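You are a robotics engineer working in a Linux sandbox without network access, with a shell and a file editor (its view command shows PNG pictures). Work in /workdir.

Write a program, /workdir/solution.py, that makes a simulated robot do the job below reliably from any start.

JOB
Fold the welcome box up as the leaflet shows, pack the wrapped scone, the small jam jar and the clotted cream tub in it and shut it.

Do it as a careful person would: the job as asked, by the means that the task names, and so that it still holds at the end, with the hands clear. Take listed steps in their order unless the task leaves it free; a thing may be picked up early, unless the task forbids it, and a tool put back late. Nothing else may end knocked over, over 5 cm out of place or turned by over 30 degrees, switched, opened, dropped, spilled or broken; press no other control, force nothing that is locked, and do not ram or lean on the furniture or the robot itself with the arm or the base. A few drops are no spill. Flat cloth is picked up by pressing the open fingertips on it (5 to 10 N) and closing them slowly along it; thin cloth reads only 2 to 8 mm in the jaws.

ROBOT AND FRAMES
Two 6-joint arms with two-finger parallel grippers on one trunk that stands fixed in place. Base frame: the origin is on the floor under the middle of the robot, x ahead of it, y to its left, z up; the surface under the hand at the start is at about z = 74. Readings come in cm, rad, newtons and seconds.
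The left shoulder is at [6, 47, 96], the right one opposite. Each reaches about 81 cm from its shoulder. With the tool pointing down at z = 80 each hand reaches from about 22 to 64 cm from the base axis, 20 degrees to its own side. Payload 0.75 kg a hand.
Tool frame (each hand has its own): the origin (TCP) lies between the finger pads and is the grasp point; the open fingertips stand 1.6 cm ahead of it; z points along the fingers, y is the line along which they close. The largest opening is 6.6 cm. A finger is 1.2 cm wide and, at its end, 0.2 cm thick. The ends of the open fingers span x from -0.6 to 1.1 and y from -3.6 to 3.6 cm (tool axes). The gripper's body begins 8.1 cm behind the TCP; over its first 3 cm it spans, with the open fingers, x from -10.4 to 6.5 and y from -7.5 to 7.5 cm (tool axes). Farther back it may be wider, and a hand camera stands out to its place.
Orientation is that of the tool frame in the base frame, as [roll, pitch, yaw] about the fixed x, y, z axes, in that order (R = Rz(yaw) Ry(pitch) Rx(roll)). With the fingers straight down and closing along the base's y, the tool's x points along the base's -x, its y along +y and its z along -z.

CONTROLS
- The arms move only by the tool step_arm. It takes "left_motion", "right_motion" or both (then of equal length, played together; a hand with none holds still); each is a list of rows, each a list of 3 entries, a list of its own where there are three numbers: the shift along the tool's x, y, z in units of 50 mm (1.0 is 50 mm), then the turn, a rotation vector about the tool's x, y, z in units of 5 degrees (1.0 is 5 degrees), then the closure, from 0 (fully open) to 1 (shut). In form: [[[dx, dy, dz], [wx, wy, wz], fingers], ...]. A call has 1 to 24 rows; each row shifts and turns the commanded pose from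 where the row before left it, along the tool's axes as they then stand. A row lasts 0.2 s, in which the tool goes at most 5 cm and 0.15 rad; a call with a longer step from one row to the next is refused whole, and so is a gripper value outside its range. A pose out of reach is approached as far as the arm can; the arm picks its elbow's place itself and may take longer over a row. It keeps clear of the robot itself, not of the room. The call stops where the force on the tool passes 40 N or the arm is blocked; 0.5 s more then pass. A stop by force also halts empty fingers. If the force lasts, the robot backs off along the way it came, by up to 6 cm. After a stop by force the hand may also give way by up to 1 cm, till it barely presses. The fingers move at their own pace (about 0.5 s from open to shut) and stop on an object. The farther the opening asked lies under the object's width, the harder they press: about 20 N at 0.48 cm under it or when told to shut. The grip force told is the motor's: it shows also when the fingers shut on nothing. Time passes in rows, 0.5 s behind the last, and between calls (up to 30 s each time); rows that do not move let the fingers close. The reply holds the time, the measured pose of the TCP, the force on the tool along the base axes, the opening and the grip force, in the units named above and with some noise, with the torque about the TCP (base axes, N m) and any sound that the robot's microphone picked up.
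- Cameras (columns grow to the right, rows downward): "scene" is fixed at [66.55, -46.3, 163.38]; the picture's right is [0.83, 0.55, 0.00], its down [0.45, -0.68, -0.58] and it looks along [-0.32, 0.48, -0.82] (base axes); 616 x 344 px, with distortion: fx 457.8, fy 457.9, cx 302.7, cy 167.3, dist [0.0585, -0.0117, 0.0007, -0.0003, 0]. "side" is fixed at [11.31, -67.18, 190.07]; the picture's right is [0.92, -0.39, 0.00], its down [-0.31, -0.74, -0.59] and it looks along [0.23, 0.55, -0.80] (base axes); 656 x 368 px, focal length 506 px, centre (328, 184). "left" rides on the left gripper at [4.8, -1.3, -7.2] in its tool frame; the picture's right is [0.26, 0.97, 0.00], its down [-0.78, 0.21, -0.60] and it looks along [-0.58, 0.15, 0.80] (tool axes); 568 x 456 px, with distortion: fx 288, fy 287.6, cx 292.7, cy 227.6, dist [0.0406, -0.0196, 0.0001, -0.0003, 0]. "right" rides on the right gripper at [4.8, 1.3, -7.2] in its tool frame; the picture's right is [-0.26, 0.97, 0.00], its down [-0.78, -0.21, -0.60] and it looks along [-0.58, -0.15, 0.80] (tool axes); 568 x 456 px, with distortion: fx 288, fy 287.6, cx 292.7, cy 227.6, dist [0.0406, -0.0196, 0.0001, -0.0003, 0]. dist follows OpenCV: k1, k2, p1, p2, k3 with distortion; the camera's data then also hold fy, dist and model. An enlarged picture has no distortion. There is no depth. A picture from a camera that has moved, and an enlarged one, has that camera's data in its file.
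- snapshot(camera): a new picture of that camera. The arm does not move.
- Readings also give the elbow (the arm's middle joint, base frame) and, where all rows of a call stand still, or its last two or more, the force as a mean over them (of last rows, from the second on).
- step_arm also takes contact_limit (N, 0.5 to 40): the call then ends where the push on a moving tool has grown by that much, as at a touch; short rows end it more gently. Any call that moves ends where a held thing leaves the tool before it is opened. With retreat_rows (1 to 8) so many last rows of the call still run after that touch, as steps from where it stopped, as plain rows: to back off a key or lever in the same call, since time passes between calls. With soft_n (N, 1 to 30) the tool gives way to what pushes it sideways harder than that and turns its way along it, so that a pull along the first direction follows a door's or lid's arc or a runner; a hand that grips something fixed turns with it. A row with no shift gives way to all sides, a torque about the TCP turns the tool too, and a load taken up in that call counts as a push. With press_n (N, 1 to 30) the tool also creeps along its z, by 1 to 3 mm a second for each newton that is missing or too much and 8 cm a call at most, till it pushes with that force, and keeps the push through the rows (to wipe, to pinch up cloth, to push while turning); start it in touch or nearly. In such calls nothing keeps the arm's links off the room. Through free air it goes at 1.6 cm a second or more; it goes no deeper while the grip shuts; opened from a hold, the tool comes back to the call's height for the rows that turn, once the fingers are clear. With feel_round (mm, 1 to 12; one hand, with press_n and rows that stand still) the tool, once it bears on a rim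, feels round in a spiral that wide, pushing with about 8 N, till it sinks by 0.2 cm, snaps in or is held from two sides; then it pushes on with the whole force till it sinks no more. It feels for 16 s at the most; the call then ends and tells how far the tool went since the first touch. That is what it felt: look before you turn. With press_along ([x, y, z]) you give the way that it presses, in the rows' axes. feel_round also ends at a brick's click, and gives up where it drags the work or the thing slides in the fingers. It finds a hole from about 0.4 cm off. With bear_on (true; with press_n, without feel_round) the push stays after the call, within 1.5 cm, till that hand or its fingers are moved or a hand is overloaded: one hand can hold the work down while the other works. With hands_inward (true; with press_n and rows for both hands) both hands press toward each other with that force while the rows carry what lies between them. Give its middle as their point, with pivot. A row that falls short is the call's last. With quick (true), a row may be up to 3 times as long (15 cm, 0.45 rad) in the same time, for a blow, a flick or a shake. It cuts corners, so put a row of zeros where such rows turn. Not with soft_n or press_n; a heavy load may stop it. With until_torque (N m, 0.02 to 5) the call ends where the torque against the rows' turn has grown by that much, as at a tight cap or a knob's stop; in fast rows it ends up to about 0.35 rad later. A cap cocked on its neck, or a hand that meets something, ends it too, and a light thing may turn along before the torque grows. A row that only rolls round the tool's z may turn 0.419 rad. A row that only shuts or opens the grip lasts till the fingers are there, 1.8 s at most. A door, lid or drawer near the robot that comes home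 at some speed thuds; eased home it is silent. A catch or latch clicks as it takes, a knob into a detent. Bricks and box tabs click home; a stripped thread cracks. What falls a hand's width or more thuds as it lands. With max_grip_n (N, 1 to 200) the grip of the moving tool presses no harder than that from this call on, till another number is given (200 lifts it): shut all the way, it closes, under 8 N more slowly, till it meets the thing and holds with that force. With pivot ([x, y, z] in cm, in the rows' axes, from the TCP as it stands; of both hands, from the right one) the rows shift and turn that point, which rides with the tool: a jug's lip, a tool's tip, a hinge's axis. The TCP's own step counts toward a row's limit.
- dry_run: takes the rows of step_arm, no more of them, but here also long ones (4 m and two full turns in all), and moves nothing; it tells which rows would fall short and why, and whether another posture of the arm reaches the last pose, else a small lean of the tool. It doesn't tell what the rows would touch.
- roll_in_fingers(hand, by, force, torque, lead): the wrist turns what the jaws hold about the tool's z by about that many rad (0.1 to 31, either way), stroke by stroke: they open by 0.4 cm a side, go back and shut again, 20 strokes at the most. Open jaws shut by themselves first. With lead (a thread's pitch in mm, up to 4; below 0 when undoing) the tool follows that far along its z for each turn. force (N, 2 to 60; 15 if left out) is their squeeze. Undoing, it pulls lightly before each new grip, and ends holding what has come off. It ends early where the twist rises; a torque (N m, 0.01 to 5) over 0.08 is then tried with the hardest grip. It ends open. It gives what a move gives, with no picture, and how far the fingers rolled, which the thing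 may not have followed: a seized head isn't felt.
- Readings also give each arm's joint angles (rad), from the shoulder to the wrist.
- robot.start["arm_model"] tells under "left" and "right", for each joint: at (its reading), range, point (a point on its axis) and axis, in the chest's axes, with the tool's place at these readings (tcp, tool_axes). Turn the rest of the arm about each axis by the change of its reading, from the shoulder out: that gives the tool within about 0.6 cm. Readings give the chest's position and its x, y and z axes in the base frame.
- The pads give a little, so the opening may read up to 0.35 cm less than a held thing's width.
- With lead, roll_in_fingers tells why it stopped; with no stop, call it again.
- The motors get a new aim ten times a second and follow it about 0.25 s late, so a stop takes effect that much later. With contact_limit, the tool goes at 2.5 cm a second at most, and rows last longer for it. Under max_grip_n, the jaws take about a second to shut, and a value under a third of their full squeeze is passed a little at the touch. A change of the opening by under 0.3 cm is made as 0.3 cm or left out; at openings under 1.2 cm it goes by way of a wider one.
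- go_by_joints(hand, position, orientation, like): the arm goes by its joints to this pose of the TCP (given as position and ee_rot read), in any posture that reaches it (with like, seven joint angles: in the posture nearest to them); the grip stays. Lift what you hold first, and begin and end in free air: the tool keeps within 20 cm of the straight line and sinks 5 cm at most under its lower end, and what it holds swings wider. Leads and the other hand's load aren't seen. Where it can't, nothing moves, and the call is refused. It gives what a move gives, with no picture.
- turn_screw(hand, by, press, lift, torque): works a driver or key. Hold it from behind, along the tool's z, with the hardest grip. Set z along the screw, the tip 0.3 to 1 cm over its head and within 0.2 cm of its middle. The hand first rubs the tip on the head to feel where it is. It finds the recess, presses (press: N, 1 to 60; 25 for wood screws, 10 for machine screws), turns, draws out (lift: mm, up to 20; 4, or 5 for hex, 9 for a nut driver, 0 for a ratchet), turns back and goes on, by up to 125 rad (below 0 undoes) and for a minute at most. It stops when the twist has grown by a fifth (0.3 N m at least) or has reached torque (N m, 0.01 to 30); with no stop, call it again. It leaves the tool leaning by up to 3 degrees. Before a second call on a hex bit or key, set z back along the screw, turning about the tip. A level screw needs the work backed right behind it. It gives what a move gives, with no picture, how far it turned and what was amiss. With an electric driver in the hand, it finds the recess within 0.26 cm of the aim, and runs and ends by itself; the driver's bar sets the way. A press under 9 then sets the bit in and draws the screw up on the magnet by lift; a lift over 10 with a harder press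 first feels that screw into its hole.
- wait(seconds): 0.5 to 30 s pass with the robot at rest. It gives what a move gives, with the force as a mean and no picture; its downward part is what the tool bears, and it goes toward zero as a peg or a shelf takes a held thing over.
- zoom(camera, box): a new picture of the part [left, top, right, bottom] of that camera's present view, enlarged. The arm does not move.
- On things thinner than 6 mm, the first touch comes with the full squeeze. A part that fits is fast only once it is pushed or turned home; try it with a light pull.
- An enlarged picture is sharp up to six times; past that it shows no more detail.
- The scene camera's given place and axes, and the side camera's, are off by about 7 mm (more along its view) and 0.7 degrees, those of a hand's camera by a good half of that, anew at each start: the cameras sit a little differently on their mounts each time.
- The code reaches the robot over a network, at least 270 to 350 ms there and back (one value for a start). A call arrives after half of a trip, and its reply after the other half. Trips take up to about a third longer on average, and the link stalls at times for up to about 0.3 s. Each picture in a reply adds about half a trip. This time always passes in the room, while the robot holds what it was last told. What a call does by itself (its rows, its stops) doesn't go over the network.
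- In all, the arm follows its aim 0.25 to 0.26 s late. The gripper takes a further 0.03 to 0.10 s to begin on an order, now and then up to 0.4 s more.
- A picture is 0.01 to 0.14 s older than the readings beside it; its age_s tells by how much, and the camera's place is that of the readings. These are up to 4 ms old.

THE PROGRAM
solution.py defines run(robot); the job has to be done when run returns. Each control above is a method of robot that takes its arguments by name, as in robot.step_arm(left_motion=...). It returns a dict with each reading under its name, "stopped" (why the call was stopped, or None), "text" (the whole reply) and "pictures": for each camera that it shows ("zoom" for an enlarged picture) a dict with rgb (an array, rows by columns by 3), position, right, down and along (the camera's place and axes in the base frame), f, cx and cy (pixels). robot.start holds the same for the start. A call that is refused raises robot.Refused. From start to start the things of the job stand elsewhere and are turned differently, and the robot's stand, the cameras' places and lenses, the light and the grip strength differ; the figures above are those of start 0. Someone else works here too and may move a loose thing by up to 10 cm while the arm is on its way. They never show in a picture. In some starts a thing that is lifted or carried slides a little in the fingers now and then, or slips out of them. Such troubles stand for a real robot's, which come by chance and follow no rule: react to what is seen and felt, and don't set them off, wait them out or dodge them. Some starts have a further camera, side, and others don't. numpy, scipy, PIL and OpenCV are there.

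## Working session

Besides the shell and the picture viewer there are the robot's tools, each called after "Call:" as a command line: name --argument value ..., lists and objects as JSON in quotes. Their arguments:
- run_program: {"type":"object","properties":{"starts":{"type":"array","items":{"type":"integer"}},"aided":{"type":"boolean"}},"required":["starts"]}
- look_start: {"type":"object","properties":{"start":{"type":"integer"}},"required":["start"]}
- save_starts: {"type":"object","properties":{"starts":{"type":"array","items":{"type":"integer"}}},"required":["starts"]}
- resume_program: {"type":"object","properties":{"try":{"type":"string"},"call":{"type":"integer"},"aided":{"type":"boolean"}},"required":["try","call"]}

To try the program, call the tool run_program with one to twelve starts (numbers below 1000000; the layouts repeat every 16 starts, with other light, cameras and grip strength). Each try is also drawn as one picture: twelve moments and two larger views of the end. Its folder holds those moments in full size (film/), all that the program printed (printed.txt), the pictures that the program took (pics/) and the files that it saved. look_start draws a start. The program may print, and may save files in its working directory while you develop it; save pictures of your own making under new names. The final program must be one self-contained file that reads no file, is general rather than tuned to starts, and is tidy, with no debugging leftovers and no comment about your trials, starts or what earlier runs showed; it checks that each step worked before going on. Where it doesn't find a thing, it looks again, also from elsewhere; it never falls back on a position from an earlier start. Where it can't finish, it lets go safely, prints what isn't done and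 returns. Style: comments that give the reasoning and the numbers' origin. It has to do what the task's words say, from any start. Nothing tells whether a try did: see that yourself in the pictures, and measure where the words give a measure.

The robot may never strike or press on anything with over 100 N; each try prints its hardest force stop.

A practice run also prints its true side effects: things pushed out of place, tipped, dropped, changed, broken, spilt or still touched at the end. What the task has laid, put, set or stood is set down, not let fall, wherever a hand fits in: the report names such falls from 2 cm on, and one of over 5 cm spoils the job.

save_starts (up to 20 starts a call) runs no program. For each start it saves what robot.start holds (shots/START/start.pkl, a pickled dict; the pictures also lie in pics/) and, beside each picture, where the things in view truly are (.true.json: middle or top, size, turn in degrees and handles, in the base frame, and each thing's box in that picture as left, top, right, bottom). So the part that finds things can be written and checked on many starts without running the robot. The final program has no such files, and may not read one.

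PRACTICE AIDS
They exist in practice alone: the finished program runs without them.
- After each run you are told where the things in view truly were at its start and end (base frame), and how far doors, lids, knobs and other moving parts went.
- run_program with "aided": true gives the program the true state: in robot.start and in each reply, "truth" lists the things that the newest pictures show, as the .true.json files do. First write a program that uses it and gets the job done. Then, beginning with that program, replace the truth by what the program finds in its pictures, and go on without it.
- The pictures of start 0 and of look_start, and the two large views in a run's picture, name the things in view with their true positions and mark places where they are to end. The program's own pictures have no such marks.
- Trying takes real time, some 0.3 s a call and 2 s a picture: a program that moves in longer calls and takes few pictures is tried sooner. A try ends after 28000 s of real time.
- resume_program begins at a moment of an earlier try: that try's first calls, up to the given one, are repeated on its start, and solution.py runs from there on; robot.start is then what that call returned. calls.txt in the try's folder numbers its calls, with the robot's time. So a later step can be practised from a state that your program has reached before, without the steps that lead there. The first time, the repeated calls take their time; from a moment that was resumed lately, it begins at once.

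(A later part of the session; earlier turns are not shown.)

```bash
cd /workdir && sed -n 520,1010p solution.py
```

```text
        self.support = self.kind * np.where(self.kind > 0, cv2.resize(np.float32(table), self.kind.shape[::-1]), 2)
        # Card reflects about four times as much blue as the wood and as its own cut edges do.
        self.blue = self.rgb[..., 2].copy()
        # The robot is black. Edges next to it are not the card's.
        dark = self.rgb.max(2) < 0.23 * np.percentile(self.rgb[..., 0], 97)
        self.robot = cv2.dilate(cv2.morphologyEx(np.float32(dark), cv2.MORPH_OPEN, np.ones((6, 6))), np.ones((9, 9)))

    def project(self, points):
        """The pixels of points in the base frame, with the lens's distortion."""
        local = (np.asarray(points, float) - self.p) @ self.R
        x, y = np.moveaxis(local[..., :2] / np.maximum(local[..., 2:], 0.1), -1, 0)
        r2, (k1, k2, p1, p2, k3) = np.minimum(x * x + y * y, 2.5), self.dist
        k = 1 + r2 * (k1 + r2 * (k2 + r2 * k3))
        return np.stack([x * k + 2 * p1 * x * y + p2 * (r2 + 2 * x * x),
                         y * k + p1 * (r2 + 2 * y * y) + 2 * p2 * x * y], -1) * self.focal + self.centre

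    def rays(self, pixels):
        plain = ((np.asarray(pixels, float) - self.centre) / self.focal).reshape(-1, 1, 2)
        plain = cv2.undistortPoints(plain, np.eye(3), self.dist).reshape(-1, 2)
        return np.c_[plain, np.ones(len(plain))] @ self.R.T

    def at_height(self, points, height=0.0):
        """Where the lines of sight through these points meet a level so far above the table."""
        rays = np.asarray(points, float) - self.p
        return self.p + rays * (TABLE + height - self.p[2]) / np.minimum(rays[..., 2:], -0.1)

    def holds(self, pixels, margin=2):
        return np.all((pixels > margin) & (pixels < np.array(self.rgb.shape[1::-1]) - 1 - margin), -1)


def given_pose(data):
    return np.array(data["position"], float), nearest_rotation(np.array([data["right"], data["down"], data["along"]]).T)


def sample(image, pixels):
    """The image at a table of pixel positions; zero outside it."""
    pixels = np.clip(pixels, -10, 2000).astype(np.float32)
    return cv2.remap(image, pixels[..., 0], pixels[..., 1], cv2.INTER_LINEAR)


def ramp(value, zero, one):
    return np.clip((value - zero) / (one - zero), 0, 1).astype(np.float32)


def white_balance(colours):
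    """The gains that take a camera's colour cast away, from its colours of card and wood. In plain light, card
    has 0.93 times as much green as red and the wood 0.69 times, and card 0.86 times as much blue as green."""
    red, green, blue = np.vstack([colours, (200, 186, 160), (90, 62, 34)]).T + 1
    card = blue > 0.7 * np.percentile(blue, 98)
    wood = ~card & (red > 45) & (green < 0.88 * red)
    gain = (0.93 + 0.69) / (np.median((green / red)[card]) + np.median(np.append((green / red)[wood], 0.69)))
    return np.array([1, gain, gain * 0.86 / np.median((blue / green)[card])])


def card_or_wood(rgb):
    """+1 for card, -1 for the table's wood and 0 for what is neither, such as the dark robot."""
    red, green, blue = np.moveaxis(rgb + 1, -1, 0)
    ratio = green / red
    # Where a camera saturates, card loses its colour.
    card = ramp(ratio, 0.80, 0.84) * ramp(green, 60, 90) * ((blue < green) & (ratio < 1.04) | (red > 240))
    return card - ramp(ratio, 0.82, 0.78) * ramp(red, 35, 50)


# A map of the table: base x by base y, in cells of 0.4 cm.
CELL = 0.4
MAP = np.moveaxis(np.mgrid[5:85:CELL, -60:80:CELL, TABLE:TABLE + 1][..., 0], 0, -1)


def cells(points):
    """Column and row on the map."""
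    return ((np.asarray(points)[..., :2] - MAP[0, 0, :2]) / CELL)[..., ::-1]


# ---------------------------------------------------------------- seeing the box

def edge_samples():
    """Points every 0.6 cm along the panels' outlines: panel, place on the blank, way out of the
    panel, and whether the edge is a cut one rather than a crease."""
    rows, outlines = [], [np.float32(outline) for _, outline, _, _ in PANELS.values()]
    for index, corners in enumerate(outlines):
        for a, b in zip(corners, np.roll(corners, -1, 0)):
            length, out = np.linalg.norm(b - a), unit([b[1] - a[1], a[0] - b[0]])
            out *= np.sign(out @ (a - corners.mean(0)))
            for at in a + np.outer(np.arange(0.35, length - 0.3, 0.6), b - a) / length:
                # The inner wall's tabs and the flap's thumb notch are not part of the outlines.
                if not (at[1] < -19.1 and 2.6 < abs(at[0]) < 6.8 or at[1] > 33 and abs(at[0]) < 1.8):
                    cut = all(cv2.pointPolygonTest(other, tuple(at + 0.05 * out), False) < 0 for other in outlines)
                    rows.append((index, *at, BOARD / 2, *out, 0, cut))
    rows = np.array(rows)
    return rows[:, 0].astype(int), rows[:, 1:4], rows[:, 4:7], rows[:, 7] > 0


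def lineage(name):
    return [name] + lineage(PANELS[name][0]) if name != "base" else []


EDGE_PANEL, EDGE_AT, EDGE_OUT, EDGE_CUT = edge_samples()
CORNERS = np.array([(*at, BOARD / 2) for _, outline, _, _ in PANELS.values() for at in outline])
CORNER_PANEL = np.repeat(range(len(PANELS)), [len(outline) for _, outline, _, _ in PANELS.values()])
# Which creases (columns) carry which panels (rows).
CARRIES = np.array([[crease in lineage(name) for crease in PANELS] for name in PANELS])


def placings(box):
    """All panels' rotations and shifts from the flat blank to the base frame."""
    R, t = map(np.array, zip(*map(box.placing, PANELS)))
    return box.axes @ R, box.point(t)


def outline_points(box):
    R, t = placings(box)
    return np.einsum("nij,nj->ni", R[EDGE_PANEL], EDGE_AT) + t[EDGE_PANEL]


def card_depth(placed, eye, rays):
    """How many times its length each ray goes until it meets card; infinite where it does not."""
    depth = np.full(len(rays), np.inf)
    for R, t, (_, outline, _, _) in zip(*placed, PANELS.values()):
        start, way, corners = (eye - t) @ R, rays @ R, np.array(outline)
        reach = (BOARD / 2 - start[2]) / np.where(np.abs(way[:, 2]) < 1e-6, 1e-6, way[:, 2])
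        normals = (np.roll(corners, -1, 0) - corners)[:, ::-1] * (1, -1)
        sides = normals @ (start[:2] + reach[:, None] * way[:, :2]).T - np.sum(normals * corners, 1, keepdims=True)
        hit = (np.all(sides > 0, 0) | np.all(sides < 0, 0)) & (reach > 0)
        depth[hit] = np.minimum(depth, reach)[hit]
    return depth


def search_box(picture, box, reach, turn):
    """Slides and turns the box's silhouette over the map, by so many cm and degrees at most.
    Gives the best place and the share of the silhouette and its surroundings that bears it out."""
    seen = sample(picture.kind, picture.project(MAP))
    best, margin = (-1, box), int(reach / CELL) + 1
    for yaw in box.yaw + np.arange(-turn, turn + 0.1, 2.0):
        turned = Box(*box.origin[:2], yaw, box.folds)
        shape = np.zeros(MAP.shape[:2], np.uint8)
        for name, (_, outline, _, _) in PANELS.items():
            corners = picture.at_height(turned.point(turned.on(name, np.c_[outline, np.full(len(outline), BOARD)])))
            cv2.fillConvexPoly(shape, np.round(np.clip(cells(corners), -999, 999) * 16).astype(np.int32), 1, shift=4)
        # Only a band of 2 cm on either side of the outline tells where the box is.
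        band = np.ones((11, 11), np.uint8)
        pattern = 2.0 * shape - cv2.erode(shape, band) - cv2.dilate(shape, band)
        x, y, w, h = cv2.boundingRect((pattern != 0).astype(np.uint8))
        around = np.pad(seen, margin)[y:y + h + 2 * margin, x:x + w + 2 * margin]
        scores = cv2.matchTemplate(around, pattern[y:y + h, x:x + w].astype(np.float32), cv2.TM_CCORR)
        _, score, _, at = cv2.minMaxLoc(scores / np.abs(pattern).sum())
        if score > best[0]:
            best = score, Box(*(box.origin[:2] + (np.array(at[::-1]) - margin) * CELL), yaw, box.folds)
    return best[::-1]


def rims(picture, box, every=1):
    """The points where card should give way to the table or to a cut edge, which is brown too:
    their panels, places and pixels, and the way from card to brown in the picture."""
    placed, panel = placings(box), EDGE_PANEL[::every]
    R = placed[0][panel]
    at, out = np.einsum("nij,nj->ni", R, EDGE_AT[::every]) + placed[1][panel], np.einsum("nij,nj->ni", R, EDGE_OUT[::every])
    sight = at - picture.p
    pixel = np.linalg.norm(sight, axis=1, keepdims=True) / picture.focal[0]
    face = -R[:, :, 2] * np.sign(np.sum(R[:, :, 2] * sight, 1, keepdims=True))
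    # One pixel's step across the edge and out of the panel, square to the line of sight.
    across = np.cross(sight, np.cross(face, out))
    across *= np.sign(np.sum(across * out, 1, keepdims=True)) * pixel / np.linalg.norm(across, axis=1, keepdims=True)
    near, far = at + face * BOARD / 2, at - face * BOARD / 2
    strip = EDGE_CUT[::every] & (np.sum((far - near) * across, 1) > 1.5 * pixel[:, 0] ** 2)
    probes = np.array([at, at - 3 * across, at + 3 * across, at + 6 * across])
    depth = card_depth(placed, picture.p, probes.reshape(-1, 3) - picture.p).reshape(4, -1)
    # A probe is free unless other card lies in front of the edge or, inside the panel, in front of the panel.
    expected = np.ones_like(depth)
    expected[1] = np.clip(np.sum(face * sight, 1) / np.sum(face * (sight - 3 * across), 1), 0.93, 1)
    free, card = (expected - depth) * np.linalg.norm(sight, axis=1) < [[0.1], [0.6], [0.3], [0.3]], depth < np.inf
    first = free[0] & free[1] & free[2] & card[1] & (strip | ~card[2] & ~card[3])
    second = free[0] & free[2] & strip & card[2] & card[3]
    panel, at = np.r_[panel[first], panel[second]], np.r_[near[first], far[second]]
    pixels = picture.project(at)
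    along = picture.project(at + 0.05 * np.cross(face, out)[np.r_[np.flatnonzero(first), np.flatnonzero(second)]]) - pixels
    normal = along[:, ::-1] * (1, -1) / (np.linalg.norm(along, axis=1, keepdims=True) + 1e-9)
    normal *= np.sign(np.sum(normal * (picture.project(at + np.r_[across[first], -across[second]]) - pixels), 1, keepdims=True))
    keep = picture.holds(pixels, 5)
    keep[keep] = picture.robot[tuple(np.int32(pixels[keep]).T[::-1])] == 0
    return panel[keep], at[keep], pixels[keep], normal[keep]


def edge_offsets(picture, pixels, normal, reach):
    """How many pixels along each normal the nearest clear step from card to brown lies, or NaN."""
    if not len(pixels):
        return np.zeros(0)
    steps = np.arange(-reach - 2, reach + 2.1, 0.5)
    line = pixels[:, None] + steps[:, None] * normal[:, None]
    # Lines side by side even out the flutes that show in a cut edge.
    blue = np.mean([sample(picture.blue, line + k * normal[:, None, ::-1] * (1, -1)) for k in (-3, -1.5, 0, 1.5, 3)], 0)
    pale = np.log(blue + 15)
    steps, slope = steps[3:-3], blue[:, 1:-5] - blue[:, 5:-1]
    clear = (pale[:, :-6] - pale[:, 6:] > 0.22) & (sample(picture.robot, line) == 0)[:, 3:-3] & picture.holds(line[:, 3:-3], 3)
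    before, peak, after = slope[:, :-2], slope[:, 1:-1], slope[:, 2:]
    found = clear[:, 1:-1] & (peak >= before) & (peak > after)
    offset = steps[1:-1] + 0.25 * (before - after) / np.minimum(before - 2 * peak + after, -1e-3)
    nearest = np.where(found, np.abs(offset), np.inf).argmin(1)
    return np.where(found.any(1), offset[np.arange(len(line)), nearest], np.nan)


def evidence(pictures, box):
    """How well the pictures bear a box out. Each rim point counts 1 if it is seen in its place, nothing if
    it is some pixels off, and -0.8 if it is not seen; within the silhouette, card counts for it and wood against it."""
    total, (R, t) = 0.0, placings(box)
    corners = np.einsum("nij,nj->ni", R[CORNER_PANEL], CORNERS) + t[CORNER_PANEL]
    for picture in pictures:
        offsets = edge_offsets(picture, *rims(picture, box, 2)[2:], 6)
        total += np.nansum(np.exp(-(offsets / 3) ** 2)) - 0.8 * np.isnan(offsets).sum()
        shape, pixels = np.zeros(picture.kind.shape, np.uint8), np.int32(np.clip(picture.project(corners), -999, 1999) * 16)
        for panel in range(len(PANELS)):
            cv2.fillConvexPoly(shape, pixels[CORNER_PANEL == panel], 1, shift=4)
        total += picture.support[shape > 0].sum() / 60
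    return total


def fit_box(pictures, box, doubt, reaches=(10, 6, 4, 3, 2)):
    """Adjusts the box's place and folds to the pictures; doubt tells by how many degrees each fold may be off.
    Gives the box, the pictures with their cameras adjusted, and the share of the rims that was found."""
    count = len(PANELS)
    # The place, the folds, and for each picture the camera's turn, its height and the glare in pixels.
    prior = np.r_[2.0, 2.0, 0.1, np.radians([doubt[name] for name in PANELS]), np.tile([0.005] * 3 + [0.12, 0.4], len(pictures))]
    moved, adjusted = np.zeros(len(prior)), [copy(picture) for picture in pictures]
    owns = [slice(3 + count + 5 * k, 8 + count + 5 * k) for k in range(len(pictures))]
    hinges = [(0, 0, 0, 0, 0, 0) if crease is None else (*crease, AXIS_Z, out[1], -out[0], 0) for _, _, crease, out in PANELS.values()]
    # The edges are sought within fewer and fewer pixels of where they are expected.
    for reach in reaches:
        (R, t), rows, errors = placings(box), [], []
        pivots, axes = np.einsum("nij,nkj->kni", R, np.reshape(hinges, (-1, 2, 3)))
        for seen, own in zip(adjusted, owns):
            panel, at, pixels, normal = rims(seen, box)
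            rates, J = pixel_rates(seen, at, normal), np.zeros((len(at), len(prior)))
            J[:, :2], J[:, 2] = rates[:, :2], np.cross(at - box.origin, rates)[:, 2]
            J[:, 3:3 + count] = np.einsum("nki,ni->nk", np.cross(axes, at[:, None] - pivots - t), rates) * CARRIES[panel]
            J[:, own] = np.c_[np.cross(rates, at - seen.p), -rates[:, 2], np.ones(len(at))]
            rows.append(J)
            errors.append(edge_offsets(seen, pixels, normal, reach) - moved[own][4])
        J, error = np.concatenate(rows), np.concatenate(errors)
        found = ~np.isnan(error)
        step, _ = robust_step(J[found], error[found], max(0.7, reach / 4), prior, moved)
        moved += step
        box = Box(*(box.origin[:2] + step[:2]), box.yaw + np.degrees(step[2]),
                  {name: box.folds[name] + np.degrees(turn) for name, turn in zip(PANELS, step[3:])})
        for seen, picture, own in zip(adjusted, pictures, owns):
            seen.p, seen.R = picture.p + UP * moved[own][3], from_vector(moved[own][:3]) @ picture.R
    return box, adjusted, np.sum(np.abs(error) < 1.3) / (len(error) + 15)


def track(pictures, guesses, worked):
    """Fits the guesses to the pictures, searching round them for the folds that were worked on.
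    The first guess is the likeliest. Gives the best box and the share of its rims that was found."""
    def placed(box):
        return fit_box(pictures, box, dict.fromkeys(PANELS, 0.01))

    def borne_out(fit):
        return evidence(fit[1], fit[0])

    fits = [placed(guess) for guess in guesses]
    best = max(fits, key=borne_out)
    # A fit may settle on the wrong one of two edges that lie side by side, so it is also begun from beside the best.
    best = max([best] + [placed(best[0].moved(0.9 * by)) for by in (X, -X, Y, -Y)], key=borne_out)
    results = []
    for rank, folds in enumerate({tuple(guess.folds.values()): guess.folds for guess in guesses}.values()):
        def worth(fit):
            # Where a panel is hidden and nothing tells, the guess stands.
            return borne_out(fit) - 0.15 * sum(abs(fit[0].folds[name] - folds[name]) for name in worked) - 6 * (rank > 0)

        guessed, seen, _ = max([(best[0].but(**folds), *best[1:])]
                               + [fit for fit, guess in zip(fits, guesses) if guess.folds == folds], key=worth)
        searched = guessed
        for name in worked:
            angles = [a for a in folds[name] + np.arange(-30, 31, 5.0) if a > -3 or name.endswith(" ear")]
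            searched, _ = max(((searched.but(**{name: a}), seen) for a in angles), key=worth)
        # Folds that are told as exactly 0 or 90 degrees are untouched or locked.
        known = {name: angle for name, angle in folds.items() if angle in (0, 90) and name not in worked}
        doubt = {name: 4.0 if name in worked else 0.01 if name in known else 1.0 for name in PANELS}
        for box in (guessed, searched):
            fit = fit_box(pictures, box, doubt, (6, 4, 3, 2))
            results.append((worth(fit), fit[0].but(**known), fit[2]))
    return max(results, key=lambda result: result[0])[1:]


def pixel_rates(picture, at, normal):
    """How fast points move along their normals in the picture as they move along the base axes."""
    pixels = picture.project(at)
    return np.stack([np.sum((picture.project(at + 0.01 * axis) - pixels) * normal, 1) / 0.01 for axis in np.eye(3)], 1)


def locate_camera(picture, box):
    """Moves the picture's camera until the flat box fits. Gives the covariance of its shift and
    turn, or None if too little of the outline was found."""
    prior, moved = np.array([1.5] * 3 + [0.06] * 3 + [0.5]), np.zeros(7)
    for reach in (20, 12, 7, 4, 3, 3):
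        _, at, pixels, normal = rims(picture, box)
        if len(at) < 40:
            return None
        # The last unknown is how far blur and glare seem to widen the card, in pixels.
        error = edge_offsets(picture, pixels, normal, reach) - moved[6]
        found = ~np.isnan(error)
        rates = pixel_rates(picture, at, normal)
        J = np.c_[-rates, np.cross(rates, at - picture.p), np.ones(len(at))][found]
        step, information = robust_step(J, error[found], max(0.5, reach / 5), prior, moved)
        moved += step
        picture.p, picture.R = picture.p + step[:3], from_vector(step[3:6]) @ picture.R
    close = np.abs(error[found]) < 1
    return np.linalg.inv(information)[:6, :6] if close.sum() >= 40 and close.mean() > 0.8 else None


def robust_step(J, error, scale, prior, moved):
    """A least-squares step that discounts errors beyond the scale, and its information matrix."""
    step = np.zeros(len(prior))
    for _ in range(6):
        weights = 1 / (scale ** 2 + (error - J @ step) ** 2)
        information = J.T @ (weights[:, None] * J) + np.diag(prior ** -2.0)
        step = np.linalg.solve(information, J.T @ (weights * error) - moved / prior ** 2)
    return step, information


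def calibrate(views, box):
    """Fits the joints' offsets, the hand cameras' mounts and the flat box's place to views
    (arm, joint readings, camera pose seen from the box, covariance). Gives the box and each
    view's misfit in standard deviations."""
    arms = list(dict.fromkeys(view[0] for view in views))
    # The readings are some degrees off, the mounts some millimetres and tenths of a degree.
    prior = np.r_[[5.0, 5.0, 5.0], np.tile([0.02, 0.02, 0.02, 0.04, 0.04, 0.06] + [0.3, 0.3, 0.5] + [0.006] * 3, len(arms))]
    # From one pose to the next, the arm's play adds about 0.03 cm and 0.1 degrees.
    play = np.diag([0.03] * 3 + [0.0017] * 3) ** 2
    whiten = [np.linalg.inv(np.linalg.cholesky(view[3] + play)) for view in views]

    def misfits(x):
        placed = Box(*(np.r_[box.origin[:2], box.yaw] + x[:3]), box.folds)
        for arm, values in zip(arms, x[3:].reshape(-1, 12)):
            arm.zero, arm.mount_error = values[:6], values[6:]
        errors = []
        for (arm, q, (p, R), _), white in zip(views, whiten):
            at, axes = arm.camera(q)
            errors.append(white @ np.r_[placed.point(p) - at, to_vector(placed.axes @ R @ axes.T)])
        return placed, np.array(errors)

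    x = least_squares(lambda x: np.r_[misfits(x)[1].ravel(), x / prior], np.zeros(len(prior)),
                      x_scale=prior, loss="soft_l1", f_scale=2).x
    placed, errors = misfits(x)
    return placed, np.sqrt(np.mean(errors ** 2, 1))


# ---------------------------------------------------------------- seeing the food

# Each thing's round label: its radius and its height; and the opening of fingers that hold the thing.
FOOD = {"scone": (1.45, 3.1, 5.47), "jar": (1.75, 3.2, 3.98), "tub": (2.65, 2.6, 4.94)}


def spot(picture, name, near, reach, floor=0.0):
    """Looks for a thing within so many cm of a place. Gives a score up to 1, and where it stands.
    The picture is laid out flat at the height of the label, which then is a disc of known size."""
    radius, height, _ = FOOD[name]
    cell = 0.15
    span = np.arange(-reach - 4, reach + 4, cell)
    grid = np.stack(np.meshgrid(near[0] + span, near[1] + span, [TABLE + floor + height], indexing="ij"), -1)[:, :, 0]
    red, green, blue = np.moveaxis(sample(picture.rgb, picture.project(grid)) + 1, -1, 0)

    def share(mask, inner, outer):
        distance = np.hypot(*np.mgrid[-28:29, -28:29]) * cell
        ring = np.float32((distance >= inner) & (distance < outer))
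        return cv2.filter2D(mask, -1, ring / ring.sum())

    def disc(label, likely):
        around = share(label, radius + 0.1, radius + 0.45)
        # The print on the label is filled in.
        label = cv2.morphologyEx(label, cv2.MORPH_CLOSE, cv2.getStructuringElement(cv2.MORPH_ELLIPSE, (7, 7)))
        score = (share(label, 0, radius) - around) * likely * (np.linalg.norm(grid[..., :2] - near, axis=2) < reach)
        best = np.unravel_index(score.argmax(), score.shape)
        weights = label * (np.linalg.norm(grid - grid[best], axis=2) < radius + 0.4) + 1e-9
        return score[best], np.tensordot(weights, grid[..., :2], 2) / weights.sum()

    pale = ramp(green / red, 0.76, 0.82) * ramp(green, 70, 100)
    yellow, golden = ramp(blue / green, 0.81, 0.76), ramp(blue / red, 0.53, 0.45)
    if name == "tub":
        # Glare may wash the yellow out, but no other pale disc is as large.
        return max(disc(pale * yellow * (1 - golden), 1), disc(pale * (1 - golden), 0.8), key=lambda found: found[0])
    # The white labels are also told apart by what is round them: golden crust, or red jam and the lid's gold rim.
    if name == "scone":
        return disc(pale * (1 - yellow), ramp(share(red * golden, 1.8, 2.7) / share(red, 0, radius), 0.40, 0.54))
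    jam = share(ramp(green / red, 0.5, 0.38) * ramp(red, 25, 40), 1.8, 3.5)
    rim = share(pale * yellow, 1.75, 2.1) - share(pale * yellow, 2.3, 2.7)
    return disc(pale * (1 - yellow), np.maximum(ramp(jam, 0.0, 0.008), ramp(rim, 0.1, 0.3)))


# ---------------------------------------------------------------- looking

def corner(axes):
    """How far the lower corner of a fingertip, 1 cm wide, lies under its middle."""
    return UP * 0.5 * abs(axes[2, 0])


def leaning(arm, away, lean_x=0.0):
    """Fingers closing across the box, the hand leant toward its own arm's side, out of the other's way."""
    return tool_axes(90 * arm.side, lean_x, away * arm.side)


def distances(points, others):
    """How far each point is from the nearest of the others, seen from above."""
    others = np.array([other[:2] for other in others]).reshape(-1, 2)
    return np.linalg.norm(np.array(points)[:, None, :2] - others, axis=2).min(1, initial=np.inf)


def viewpoint(arm, other, axes, points, clear, nearness):
    """Where the open hand, turned like this and so many cm over the table, sees these points
    best. Gives the view's worth and the waypoint, which is None if there is no such place."""
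    hull, (balls, radii) = HULL @ axes.T, other.balls(other.q)
    places = np.mgrid[22:48:2.0, -36:40:2.0, 0:15:3.0].reshape(3, -1).T + UP * (TABLE + clear - hull[:, 2].min())
    places = places[(places[:, 0] + hull[:, 0].min() > NEAR_X) & (places[:, 0] + hull[:, 0].max() < FAR_X)
                    & (np.linalg.norm(places - 20 * axes[:, 2] - arm.chain.points[1], axis=1) < 57)]
    gaps = np.linalg.norm(places[:, None, None] + (HAND[:, :3] @ axes.T)[:, None] - balls, axis=3) - HAND[:, 3:] - radii
    places, (eye, camera) = places[np.all(gaps > 4, (1, 2))], arm.mount
    sight = (points - places[:, None]) @ axes - eye
    local, passing = sight @ camera, eye + sight * (TIP[2] - eye[2]) / np.maximum(sight[..., 2:], 0.1)
    # A point has to lie well inside the picture, and over the fingertips or between them.
    seen = ((np.abs(local[..., 0]) < 0.85 * local[..., 2]) & (np.abs(local[..., 1]) < 0.65 * local[..., 2])
            & ((passing[..., 0] > 1.8) | (np.abs(passing[..., 1]) < 2.6)))
    worth = np.sum(seen / np.maximum(np.linalg.norm(sight, axis=2), 22) ** nearness, 1)
    for k in np.argsort(-worth)[:8]:
        way = Way(places[k], axes, OPEN)
        q = arm.posture(way)
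        if seen[k].mean() > 0.15 and q is not None and arm.gap(q, other) > 3:
            return worth[k], way
    return 0, None


class Scout:
    """Moves the hands about and finds out where things are."""

    def __init__(self, robot):
        self.rig = Rig(robot)
        self.left, self.right = self.rig.arms
        self.box = Box(38, 15, 0)                 # the middle of the search for the blank, until it is found
        self.food = dict.fromkeys(FOOD)           # where the things stand
        self.packed = set()
        self.bare = np.zeros(MAP.shape[:2], bool)  # where the table's wood was seen

    def other(self, arm):
        return self.right if arm is self.left else self.left

    def headroom(self):
        """The height over the table at which a hand clears the box and the food, with room for its sag."""
        return max(9.0, outline_points(self.box)[:, 2].max() - TABLE + 3.5)

    def bring(self, goals):
        """Takes the hands to their waypoints, over everything that stands on the table."""
        def raised(arm, way):
            way = way.moved(UP * max(0, TABLE + self.headroom() + extent(way.p, way.R)[1]))
            out = arm.stretch(way)
            return way.moved(-unit(out * (1, 1, 0)) * max(0, np.linalg.norm(out) - REACH))

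        self.rig.play({arm: arm.line([raised(arm, arm.way())]) for arm in goals if raised(arm, arm.way()).p[2] > arm.way().p[2] + 0.5})
        self.rig.swing({arm: raised(arm, way) for arm, way in goals.items()})
        self.rig.play({arm: arm.line([way], 2.0) for arm, way in goals.items() if np.any(raised(arm, way).p != way.p)})

    def put_aside(self, *arms):
        ways = {arm: Box(0, 0, 0).way((36, 32 * arm.side, 25), leaning(arm, 10), OPEN) for arm in arms}
        self.bring({arm: way for arm, way in ways.items() if np.linalg.norm(way.p - arm.way().p) > 1})

    def release(self, arm, by=2.0):
        way = arm.way()
        self.rig.move(arm, way.moved(0), way.moved(UP * by))

    def tip_of(self, arm, finger):
        """Where a fingertip's inner edge is, in the box's frame."""
        p, R = arm.pose()
        return self.box.local(p + R @ (TIP + (0, finger * self.rig.opening(arm) / 2, 0)))

    def views_of_blank(self, arm, box):
        """Views from postures like those of the job: heading, and lean forward and to the arm's side."""
        self.put_aside(self.other(arm))
        views, balances, arm.balance = [], [], None
        for heading, lean_x, away in ((-90, 0, 20), (-90, 25, 0), (0, 0, -15), (0, -25, 0), (0, 0, 0), (0, 20, 10), (0, 0, 40),
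                                      (45, -20, 20), (90, 0, 25), (90, 0, 50), (180, 0, 30)):
            axes = tool_axes(heading * arm.side, lean_x, away * arm.side)
            _, way = viewpoint(arm, self.other(arm), axes, outline_points(box)[::6], 7, 0.5)
            if way is None:
                continue
            with suppress(Stopped):
                self.rig.swing({arm: way})
            picture = self.rig.picture(arm)
            seen, _ = search_box(picture, box, 5, 10)
            covariance = locate_camera(picture, seen)
            if covariance is not None:
                views.append((arm, arm.read.copy(), (seen.local(picture.p), seen.axes.T @ picture.R), covariance))
                balances.append(picture.balance)
        arm.balance = np.median(balances, 0) if views else None
        return views

    def survey(self):
```

```bash
cd /workdir && sed -n 1010,1440p solution.py
```

```text
    def survey(self):
        """The readings are degrees off. The flat blank, whose outline is known, serves to calibrate them."""
        for _ in range(3):
            box, _ = search_box(self.rig.picture(), self.box, 22, 44)
            views = [self.views_of_blank(arm, box) for arm in self.rig.arms]
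            if min(map(len, views)) >= 4:
                self.box, misfits = calibrate(sum(views, []), box)
                # If the blank was moved meanwhile, the views contradict each other.
                if np.mean(misfits < 3) > 0.8:
                    return
            self.put_aside(*self.rig.arms)
        raise Trouble("the flat box was not found")

    def feel_fingers(self, arm):
        """Pictures tell the fingers' reach to some millimetres only; a touch tells it to a fraction of one."""
        def tips(height, newtons=0):
            return self.box.touch(np.array([-2, -2, BOARD + height]), UP, axes, 0.0, 0, newtons)

        axes = leaning(arm, 25)
        self.put_aside(self.other(arm))
        self.bring({arm: tips(2)})
        self.rig.move(arm, tips(0), tips(0, 6), speed=0.5)
        arm.longer += (self.tip_of(arm, 0) - corner(axes) - BOARD)[2] / -axes[2, 2]
        self.release(arm)

    def scan(self, arm):
        """Takes a picture, and notes where it shows the table."""
        picture = self.rig.picture(arm)
        self.bare |= sample(picture.kind, picture.project(MAP)) < -0.5
        return picture

    def view(self, arm, points, higher=0):
        """A picture of these points from the best place that the arm can reach."""
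        _, way = max((viewpoint(arm, self.other(arm), tool_axes(0, lean_x, away * arm.side), points, self.headroom() + 1 + higher, 1.0)
                      for lean_x, away in ((0, 25), (-20, 20), (20, 25), (0, 45))), key=lambda view: view[0])
        with suppress(Stopped):
            self.bring({arm: way} if way else {})
        return self.scan(arm)

    def look(self, *arms, outcomes=({},), near=(0, 0)):
        """Updates the box from these arms' cameras, looking most at a place on it. outcomes are
        the folds that the last step may have left, the likeliest first."""
        guesses = [self.box.but(**folds) for folds in (*outcomes, {})]
        # The wall's top is too narrow to be told from the inner wall.
        worked = [name for name in outcomes[-1] if name != "top"]
        wanted = CARRIES[:, np.isin(list(PANELS), worked)].any(1)[EDGE_PANEL]
        for higher in (0, 5, 10):
            points = outline_points(guesses[0])
            points = np.vstack([points[distances(points, [guesses[0].point((*near, 0))]) < 16][::5], points[wanted][::2]])
            pictures = []
            for arm in arms:
                if len(arms) > 1:
                    self.put_aside(self.other(arm))
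                pictures.append(self.view(arm, points, higher))
            # Somebody may have moved the box, so it is also searched for.
            box, share = track(pictures, guesses + [search_box(pictures[0], guess, 13, 16)[0] for guess in guesses], worked)
            # A right fit finds some three quarters of the rims, a wrong one about a quarter.
            if share > 0.45:
                self.box = box
                # Food that shows on the way is noted too, for it may have been moved. Look-alikes score about 0.5.
                for picture, name in product(pictures, FOOD):
                    score, at = spot(picture, name, (42, -5), 22)
                    if score > 0.8 and name not in self.packed:
                        self.food[name] = at
                return
            scene = self.rig.picture()
            guesses = [search_box(scene, guess, 20, 30)[0] for guess in guesses]
        raise Trouble("the box was lost from sight")

    def find_food(self):
        """Looks over the table, and into the box, for what is not packed yet."""
        # A thing that was set down in the box may be hidden there. It stays unless it clearly shows elsewhere.
        best = {name: (0.0 if at is None or distances([at], [self.box.origin])[0] > 6 else 0.6, at)
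                for name, at in self.food.items() if name not in self.packed}
        # Together these views cover the table within the arms' reach, but for where the blank lies.
        views = [(self.right, (38, -22)), (self.right, (56, -18)), (self.right, (50, 0)),
                 (self.left, (52, 2)), (self.left, (32, 0)), (self.right, (48, -38))]
        if self.box.folds["front"] == 90:
            views.insert(0, (self.right, self.box.origin[:2]))
        for arm, middle in views:
            self.put_aside(self.other(arm))
            picture = self.view(arm, np.mgrid[-10:11:4, -14:15:4, 0:1].reshape(3, -1).T + (*middle, TABLE), 4)
            best = {name: max(best[name], spot(picture, name, middle, 26), key=lambda found: found[0]) for name in best}
            # The second view also shows the table where things are put by.
            if middle[0] > 50 and all(score > 0.7 for score, _ in best.values()):
                break
        for name, found in best.items():
            if found[0] < 0.6:
                found = max(found, spot(self.rig.picture(), name, (45, -10), 35), key=lambda found: found[0])
            if found[0] < 0.3:
                raise Trouble(f"the {name} was not found")
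            self.food[name] = found[1]


# ---------------------------------------------------------------- the job

# Places on the box are in its frame and follow from its sizes. s is -1 for the near side and 1 for
# the far one, e is -1 for the front and 1 for the back. Leans keep the gripper's body, 15 cm wide,
# clear of the table, the walls and the other hand.
HOLD_N = 17.0    # holds the box against a crease's push, and with friction still reads under the stop at 40 N
GRIP_Z = 1.1     # the fingertips' height on the food, which is about 3 cm tall
EAR_WIDTH = 4.67
FRONT, LID = ("front", "top", "inner"), ("back", "lid", "flap")
LOCKED = dict.fromkeys(FRONT, 90)


def spring(angle, length):
    """The torque (N cm) that folds a crease: beyond 20 degrees this card yields at 0.95 N cm for each cm.
    Held for some seconds, it keeps 0.62 times the angle less 4 degrees, so a right angle takes about 150."""
    return 0.95 * length * min(1, angle / 20)


def spatula(arm, heading, turn=0.0):
    """Open fingers, one over the other, leant as far as the lower one clears the table."""
    return about(UP, np.radians(turn)) @ tool_axes(heading, 0, 55 * arm.side)


def lower(axes):
    """Which finger is the lower one."""
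    return -np.sign(axes[2, 1])


def through(*states, step=7.0):
    """Fold angles, in small steps through the given ones."""
    out = [np.array(states[0], float)]
    for a, b in zip(states, states[1:]):
        count = int(np.abs(np.subtract(b, a)).sum() / step) + 1
        out += list(np.linspace(a, b, count + 1)[1:])
    return out


def over(xy, heading, lean, height, width=OPEN, shut=False):
    """Fingertips level on both sides of a point, the hand leant back from its heading."""
    R = about(UP, np.radians(heading)) @ tool_axes(0, -lean)
    return Way(np.array([*xy, TABLE + height]) - R @ TIP, R, width, shut=shut)


# Where the box stands while its lid is worked on and it is packed: both hands reach all of it.
LID_PLACE = Box(35.5, 3.5, 0)
FRONT_PLACE = Box(37.5, -6, 0)


def side_place(s):
    """Where the box stands while a side is folded: both hands stay clear of the platform and the leaflet."""
    return Box(37.25 - 1.75 * s, 5, 0)


def bearing(arm, xy):
    """The direction from the arm's shoulder to a place."""
    to = np.asarray(xy) - arm.chain.points[1][:2]
    return np.degrees(np.arctan2(to[1], to[0]))


class Job(Scout):
    """Folds, packs and shuts the box."""

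    def __init__(self, robot):
        super().__init__(robot)
        self.carrying = None    # the arm that has food in its fingers
        self.prepared = False

    def hold(self, arm, at, lean, width=OPEN):
        """Presses the box down on the table with both fingertips."""
        def tips(height, newtons=0.0):
            return self.box.touch(np.array([*at, BOARD + height]), UP, leaning(arm, lean), width, 0, newtons)
        self.bring({arm: tips(2)})
        self.rig.move(arm, tips(0), tips(0, HOLD_N), speed=0.8)

    def let_go(self, arm, wider, back):
        """Opens the fingers by so much, gives them three rows' time for it, and draws them back."""
        way = arm.way()
        wide = Way(way.p, way.R, way.width + wider)
        self.rig.move(arm, wide, wide, wide, wide.back(back))

    def pinch(self, arm, newtons):
        """Shuts the fingers on one thickness of card."""
        width = self.rig.squeeze(arm, newtons)
        if not 0.08 < width < 0.7:
            raise Trouble("the fingers missed the card")
        return width

    # ------------------------------------------------------------ moving the box

    def carry(self, arm, goal, lift=0.4):
        """Slides the gripped box to the goal."""
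        start, way = self.box, arm.way()
        at, axes = start.local(way.p), start.axes.T @ way.R

        def held(f, height):
            # It is drawn near and turned before it goes far sideways, lest it sweep things off the table's far side.
            early = min(1, 2 * f)
            box = Box(*(start.origin + (early, f, 0) * (goal.origin - start.origin))[:2], start.yaw + early * (goal.yaw - start.yaw))
            return Way(box.point(at) + UP * height, box.axes @ axes, way.width, shut=True)

        self.rig.move(arm, *[held(f, lift) for f in np.linspace(0, 1, 5)], held(1, 0), speed=1.2)
        self.box = Box(*goal.origin[:2], goal.yaw, start.folds)

    def grip_ear(self, s):
        """Pinches a flat back ear across its width, one fingertip in the slit beside the back wall.
        The slit is too narrow to aim at. So the fingers are set as a gauge, the outer one nudges
        the ear's edge, and the inner one, which is then over the slit, is let down."""
        arm = self.left
        self.put_aside(self.right)
        # The gauge is the ear's width and half the slit's, give or take the fingers' play.
        for width in (4.83, 4.88, 4.78) * 2:
            def outer(x, z, tilt, newtons=0):
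                return self.box.way((s * x, 9.6, z), tool_axes(-90 * s, s * tilt), width, 1, -UP * newtons)
            self.bring({arm: outer(14.3, 1, 5)})
            self.rig.move(arm, outer(14.3, 0, 5), outer(14.3, 0, 5, 4), speed=0.4)
            floor = self.tip_of(arm, 1)[2]
            self.rig.move(arm, outer(14.3, floor + 0.2, 5), outer(13.4, floor + 0.12, 5), speed=0.3)
            x = s * self.tip_of(arm, 1)[0] - 0.3
            self.rig.move(arm, outer(x, floor, 5), outer(x, floor, 5, 3), outer(x, floor, 0, 6), speed=0.2)
            if self.tip_of(arm, -1)[2] < floor + 0.22 and abs(self.rig.squeeze(arm, 12) - EAR_WIDTH) < 0.15:
                self.box = self.box.moved(self.box.axes @ X * (self.tip_of(arm, 1)[0] - s * 13.59))
                return
            self.release(arm)
            self.look(arm, near=(6 * s, 6))
        raise Trouble("the flat box could not be gripped")

    def on_side(self, arm, s, along, lean, angle, width, shut=False):
        """A waypoint with the fingers astride a side that is folded by this angle."""
        name = NEAR_FAR[s] + " side"
        return self.box.way(self.box.but(**{name: angle}).on(name, (s * 11.5, along, BOARD / 2)),
                            leaning(arm, lean, s * (90 - angle)), width, shut=shut)

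    def grip_side(self, arm, s, along, lean):
        """Pinches a standing side by its faces and holds it upright: a crease that is pulled open,
        if only by the box's weight, stays open."""
        name = NEAR_FAR[s] + " side"
        way = self.on_side(arm, s, along, lean, self.box.folds[name], 3.0)
        self.put_aside(self.other(arm))
        self.bring({arm: way.back(4.0)})
        self.rig.move(arm, way, speed=1.5)
        self.rig.move(arm, self.on_side(arm, s, along, lean, 90, self.pinch(arm, 12), True), speed=1.0)
        self.box = self.box.but(**{name: min(90.5, self.box.folds[name] + 1)})

    def grip_box(self):
        """Grips the box by a standing side or else by a flat ear. Gives the arm, or None if neither is within reach."""
        for lean, s, arm in product((15, 30), (-1, 1), self.rig.arms):
            grip = (arm, s, 2 * arm.side, lean)
            if (self.box.folds[NEAR_FAR[s] + " side"] > 75 and self.box.point((s * SIDE_X, 0, 0))[0] > NEAR_X + 5
                    and all(arm.reaches(self.on_side(*grip, 90, 3.0).back(by)) for by in (0, 7))):
                self.grip_side(*grip)
                return arm
        for s in (-1, 1):
            if self.box.folds[NEAR_FAR[s] + " side"] < 12 and NEAR_X + 5.5 < self.box.point((14.3 * s, 9.6, 0))[0] < FAR_X + 3:
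                self.grip_ear(s)
                return self.left
        return None

    def drag(self, goal):
        """Presses on the base and slides the box, which shifts it but does not turn it."""
        arm = self.left if self.box.origin[1] > 0 else self.right
        self.put_aside(self.other(arm))
        self.hold(arm, (0, 0), 15)
        way = arm.way()
        self.rig.move(arm, Way(way.p + goal.origin - self.box.origin, way.R, way.width, way.push), speed=1.0)
        self.release(arm)
        self.box = self.box.moved(goal.origin - self.box.origin)
        self.look(arm)

    def place_box(self, goal, slack, turn=7):
        """Takes the box to where both hands can work on it, unless it is within so many cm and degrees of there."""
        if np.linalg.norm(goal.origin - self.box.origin) < slack and abs(self.box.yaw) < turn:
            return
        arm = self.grip_box()
        if arm is None:
            self.drag(goal)
            arm = self.grip_box()
        if arm is not None:
            self.carry(arm, goal)
            self.let_go(arm, 2.5 if arm.width < 1 else 0.6, 4)
            self.look(arm)

    def sides(self):
        """Both sides, the near one first unless the hand would meet the robot's platform there."""
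        return (-1, 1) if self.box.point((-14.3, 9.6, 0))[0] > NEAR_X + 5.5 else (1, -1)

    # ------------------------------------------------------------ folding

    def tilt_side(self, s):
        """No finger gets under a flat side. So its ear is gripped and turned about the side's crease, while
        the table holds the base level. That leaves the side at about 25 degrees."""
        goal = side_place(s)
        if max(self.box.folds[name + " side"] for name in NEAR_FAR.values()) > 75:
            self.place_box(goal, 1.5, 4.5)
        self.grip_ear(s)
        if np.linalg.norm(goal.origin - self.box.origin) > 1.5 or abs(self.box.yaw) > 4:
            self.carry(self.left, goal)
        way, name = self.left.way(), f"{NEAR_FAR[s]} back ear"

        def turned(side, ear):
            R, t = self.box.but(**{NEAR_FAR[s] + " side": side, name: ear}).placing(name)
            return Way(self.box.point(R @ self.box.local(way.p) + t), self.box.axes @ R @ self.box.axes.T @ way.R, way.width, shut=True)

        # The ear is bent up first, or else the slit would close on the fingertip and squeeze it out.
        self.rig.move(self.left, *[turned(*state) for state in through((0, 0), (2, 17), (52, 17))], speed=0.8, loose=True)
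        self.rig.rest(3.5)
        self.rig.move(self.left, *[turned(*state) for state in through((52, 17), (29, 4))], speed=1.5, loose=True)
        # The fingertip may be stuck in the slit by now, and would take the box along.
        self.hold(self.right, (-2.5 * s, -3), 35, 4.0)
        self.let_go(self.left, 0.5, 3.0)
        self.release(self.right)

    def sweep_ways(self, panel, edge, axes, start, end, length):
        """Waypoints that fold a raised panel with the inner face of an open finger, 1 cm beyond its edge."""
        _, _, crease, out = PANELS[panel]
        out = np.array([*out, 0.0])
        finger, radius = np.sign(axes[:, 1] @ out), (np.array(edge) - crease) @ out[:2]
        slope = np.degrees(np.arctan2(-axes[:, 2] @ out, -axes[2, 2])) + 4
        flat, ways = np.array([*edge, 0.0]), []
        for a in np.linspace(start, end, int((end - start) / 7) + 2):
            along, across = cosd(a) * out + sind(a) * UP, cosd(a) * UP - sind(a) * out
            b = max(a, 90 - slope)
            at = self.box.but(**{panel: a}).on(panel, flat) - 1.0 * (cosd(b) * out + sind(b) * UP)
            at[2] = max(at[2], 0.4 + corner(axes)[2])
            torque = spring(a, length) * min(1, (a - start) / 25)
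            ways.append(self.box.way(at, axes, OPEN, finger, across * torque / (radius - 0.6) - 2 * along * (a < 70)))
        return [ways[0].moved(self.box.axes @ out * 1.5)] + ways

    def push_through(self, arm, ways, speed=0.5, waits=0, **options):
        """Pushes through the waypoints while the other hand holds the box down. Both arms yield
        by about 0.3 cm a newton: the holding one leans against the push, and what both still
        give is measured and made up for."""
        holder, lag = self.other(arm), np.zeros(3)
        start, hold = holder.tip(), holder.push
        for part in [ways[k:k + 6] for k in range(0, len(ways), 6)] + [ways[-1:]] * waits:
            moved = (holder.tip() - start) * (1, 1, 0)
            if np.linalg.norm(moved) > 1.5:
                raise Trouble("the box slid away")
            shift = moved + lag
            steps = arm.line([Way(way.p + shift, way.R, way.width, way.push) for way in part], speed)
            self.rig.play({arm: steps, holder: [(holder.q, holder.closure, hold - push * (1, 1, 0))
                                                for _, _, push in steps]}, **options)
            if len(part) == 1:
                self.rig.rest(1.5)
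            lag += 0.6 * (part[-1].p + (holder.tip() - start) * (1, 1, 0) - arm.pose()[0])
            lag /= max(1, np.linalg.norm(lag) / 0.7)
        return hold

    def sweep(self, arm, ways, waits=3, back=10):
        """Folds a panel, holds it there while the crease sets, and lets it come back."""
        self.retreat(arm, ways, self.push_through(arm, ways, waits=waits), back)

    def retreat(self, arm, ways, hold, back=10):
        """Goes back along the last waypoints, so that the panel does not spring past the finger."""
        holder, away = self.other(arm), [way.moved(0) for way in ways[:-back:-2]]
        steps = arm.line(away + [away[-1].moved(UP * 3)], 2.0)
        self.rig.play({arm: steps, holder: [(holder.q, holder.closure, hold)]})

    def fold_side(self, s):
        """From 140 degrees on, the ears' lower corners meet the base and have to bend outward. That takes
        some 80 N cm, so the push is raised in steps until the fingertip's place shows that the side has given."""
        arm, name, axes = self.left, NEAR_FAR[s] + " side", leaning(self.left, 22)
        self.place_box(side_place(s), 3)
        self.put_aside(arm)
        self.hold(self.right, (-2 * s, -2), 33)
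        self.look(arm)
        ways = self.sweep_ways(name, (13.78 * s, 2.5), axes, self.box.folds[name] - 2, 138, 15.6)
        self.bring({arm: ways[0]})
        start, finger = self.right.tip(), np.sign(s * axes[0, 1])
        hold = self.push_through(arm, ways)
        for newtons in np.arange(13, 31, 2.5):
            tip = self.tip_of(arm, finger) - (self.right.tip() - start) @ self.box.axes * (1, 1, 0) - corner(axes)
            inward, up = SIDE_X - s * tip[0], tip[2] - AXIS_Z
            angle = 180 - np.degrees(np.arctan2(up, inward) - AXIS_Z / np.hypot(up, inward))
            if angle > 152.5:
                break
            last, down = arm.way(), self.box.axes @ (-s * 0.25 * X - UP)
            self.rig.play({arm: arm.line([Way(last.p + 0.12 * (down - s * 0.3 * self.box.axes @ X), last.R, OPEN, down * newtons)]),
                           self.right: [(self.right.q, self.right.closure, hold - down * (1, 1, 0) * newtons * 0.5)]})
        self.rig.rest(6)
        self.retreat(arm, ways, hold)
        self.release(self.right)

    def ear_ways(self, arm, s, e, end=150):
        """The ear is pushed by the outer finger, which goes round it: first its face, then its edge, then its back."""
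        name, ways = f"{NEAR_FAR[s]} {FRONT_BACK[e]} ear", []
        start = self.box.folds[name]
        for a, in through((start - 25,), (end,), step=10):
            at, normal = self.box.but(**{name: a, NEAR_FAR[s] + " side": 90}).outside(name, (s * 10.9, e * (EAR_Y + 4.4)))
            axes = leaning(arm, np.interp(a, (0, 60), (0, 33)), -s * 26 * max(0, -cosd(a)))
            ways.append(self.box.touch(at, normal, axes, np.interp(a, (0, 70), (OPEN, 1.5)), np.sign(s * axes[0, 1]), 0.7 * (a > start)))
        return ways

    def fold_ear(self, s, e):
        """The other hand holds the side upright, for the ear's push would lean it in at first and out later."""
        arm, holder = (self.left, self.right) if e > 0 else (self.right, self.left)
        goal = Box(37.7 - 1.8 * s, 3, 0)
        self.place_box(goal, 6)
        self.grip_side(holder, s, -3.0 * e, 22)
        if np.linalg.norm(goal.origin - self.box.origin) > 1.2 or abs(self.box.yaw) > 3:
            self.carry(holder, goal)
        self.bear_down(holder)
        self.look(arm)
        ways = self.ear_ways(arm, s, e)
        self.bring({arm: ways[0]})
        self.sweep(arm, ways, 2, 8)
        self.let_go(holder, 2.5, 4)

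    def bear_down(self, arm, newtons=10):
        """Presses the gripped box on the table."""
        way = arm.way()
        self.rig.move(arm, Way(way.p, way.R, way.width, -UP * newtons, True), loose=True)

    def slip_under(self, arm, at, axes, goal):
        """The other hand lifts one end of the box by its near side, and lays it down on this hand's lower finger."""
        holder = self.other(arm)
        grip = (holder, -1, -2.0 if holder is self.left else 5.8, 15)
        if self.box.origin[0] < 33 or not all(holder.reaches(self.on_side(*grip, 90, 3.0).back(by)) for by in (0, 7)):
            self.place_box(goal, 0)
        self.grip_side(*grip)
        self.carry(holder, goal)
        self.look(arm, near=np.multiply(at, 0.6))
        down, way = holder.way(), self.box.way((*at, 0.6), axes, OPEN, lower(axes))
        # Tipped by 11 degrees, the end that is 17 cm or more from the pivot lifts by over 3 cm.
        end = np.sign(at[1])
        pivot, tip_up = self.box.point((0, -end * WALL_Y, 0)), about(self.box.axes @ X, end * np.radians(11))
        self.rig.move(holder, Way(pivot + tip_up @ (down.p - pivot) + UP * 0.3, tip_up @ down.R, down.width, shut=True), speed=1.5)
        self.bring({arm: way.moved(-4.5 * unit(way.R[:, 2] * (1, 1, 0)))})
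        self.rig.settle(arm)
        self.rig.move(arm, way, speed=1.5)
        self.rig.move(holder, down.moved(0), speed=1.0)
        self.let_go(holder, 2.5, 4)

    def hold_for(self, arm):
        """The other hand holds the base down while this one works at its own end of the box."""
        if arm is self.right:
            self.hold(self.left, (-2.3, 1.5), 28, 4.0)
        else:
```

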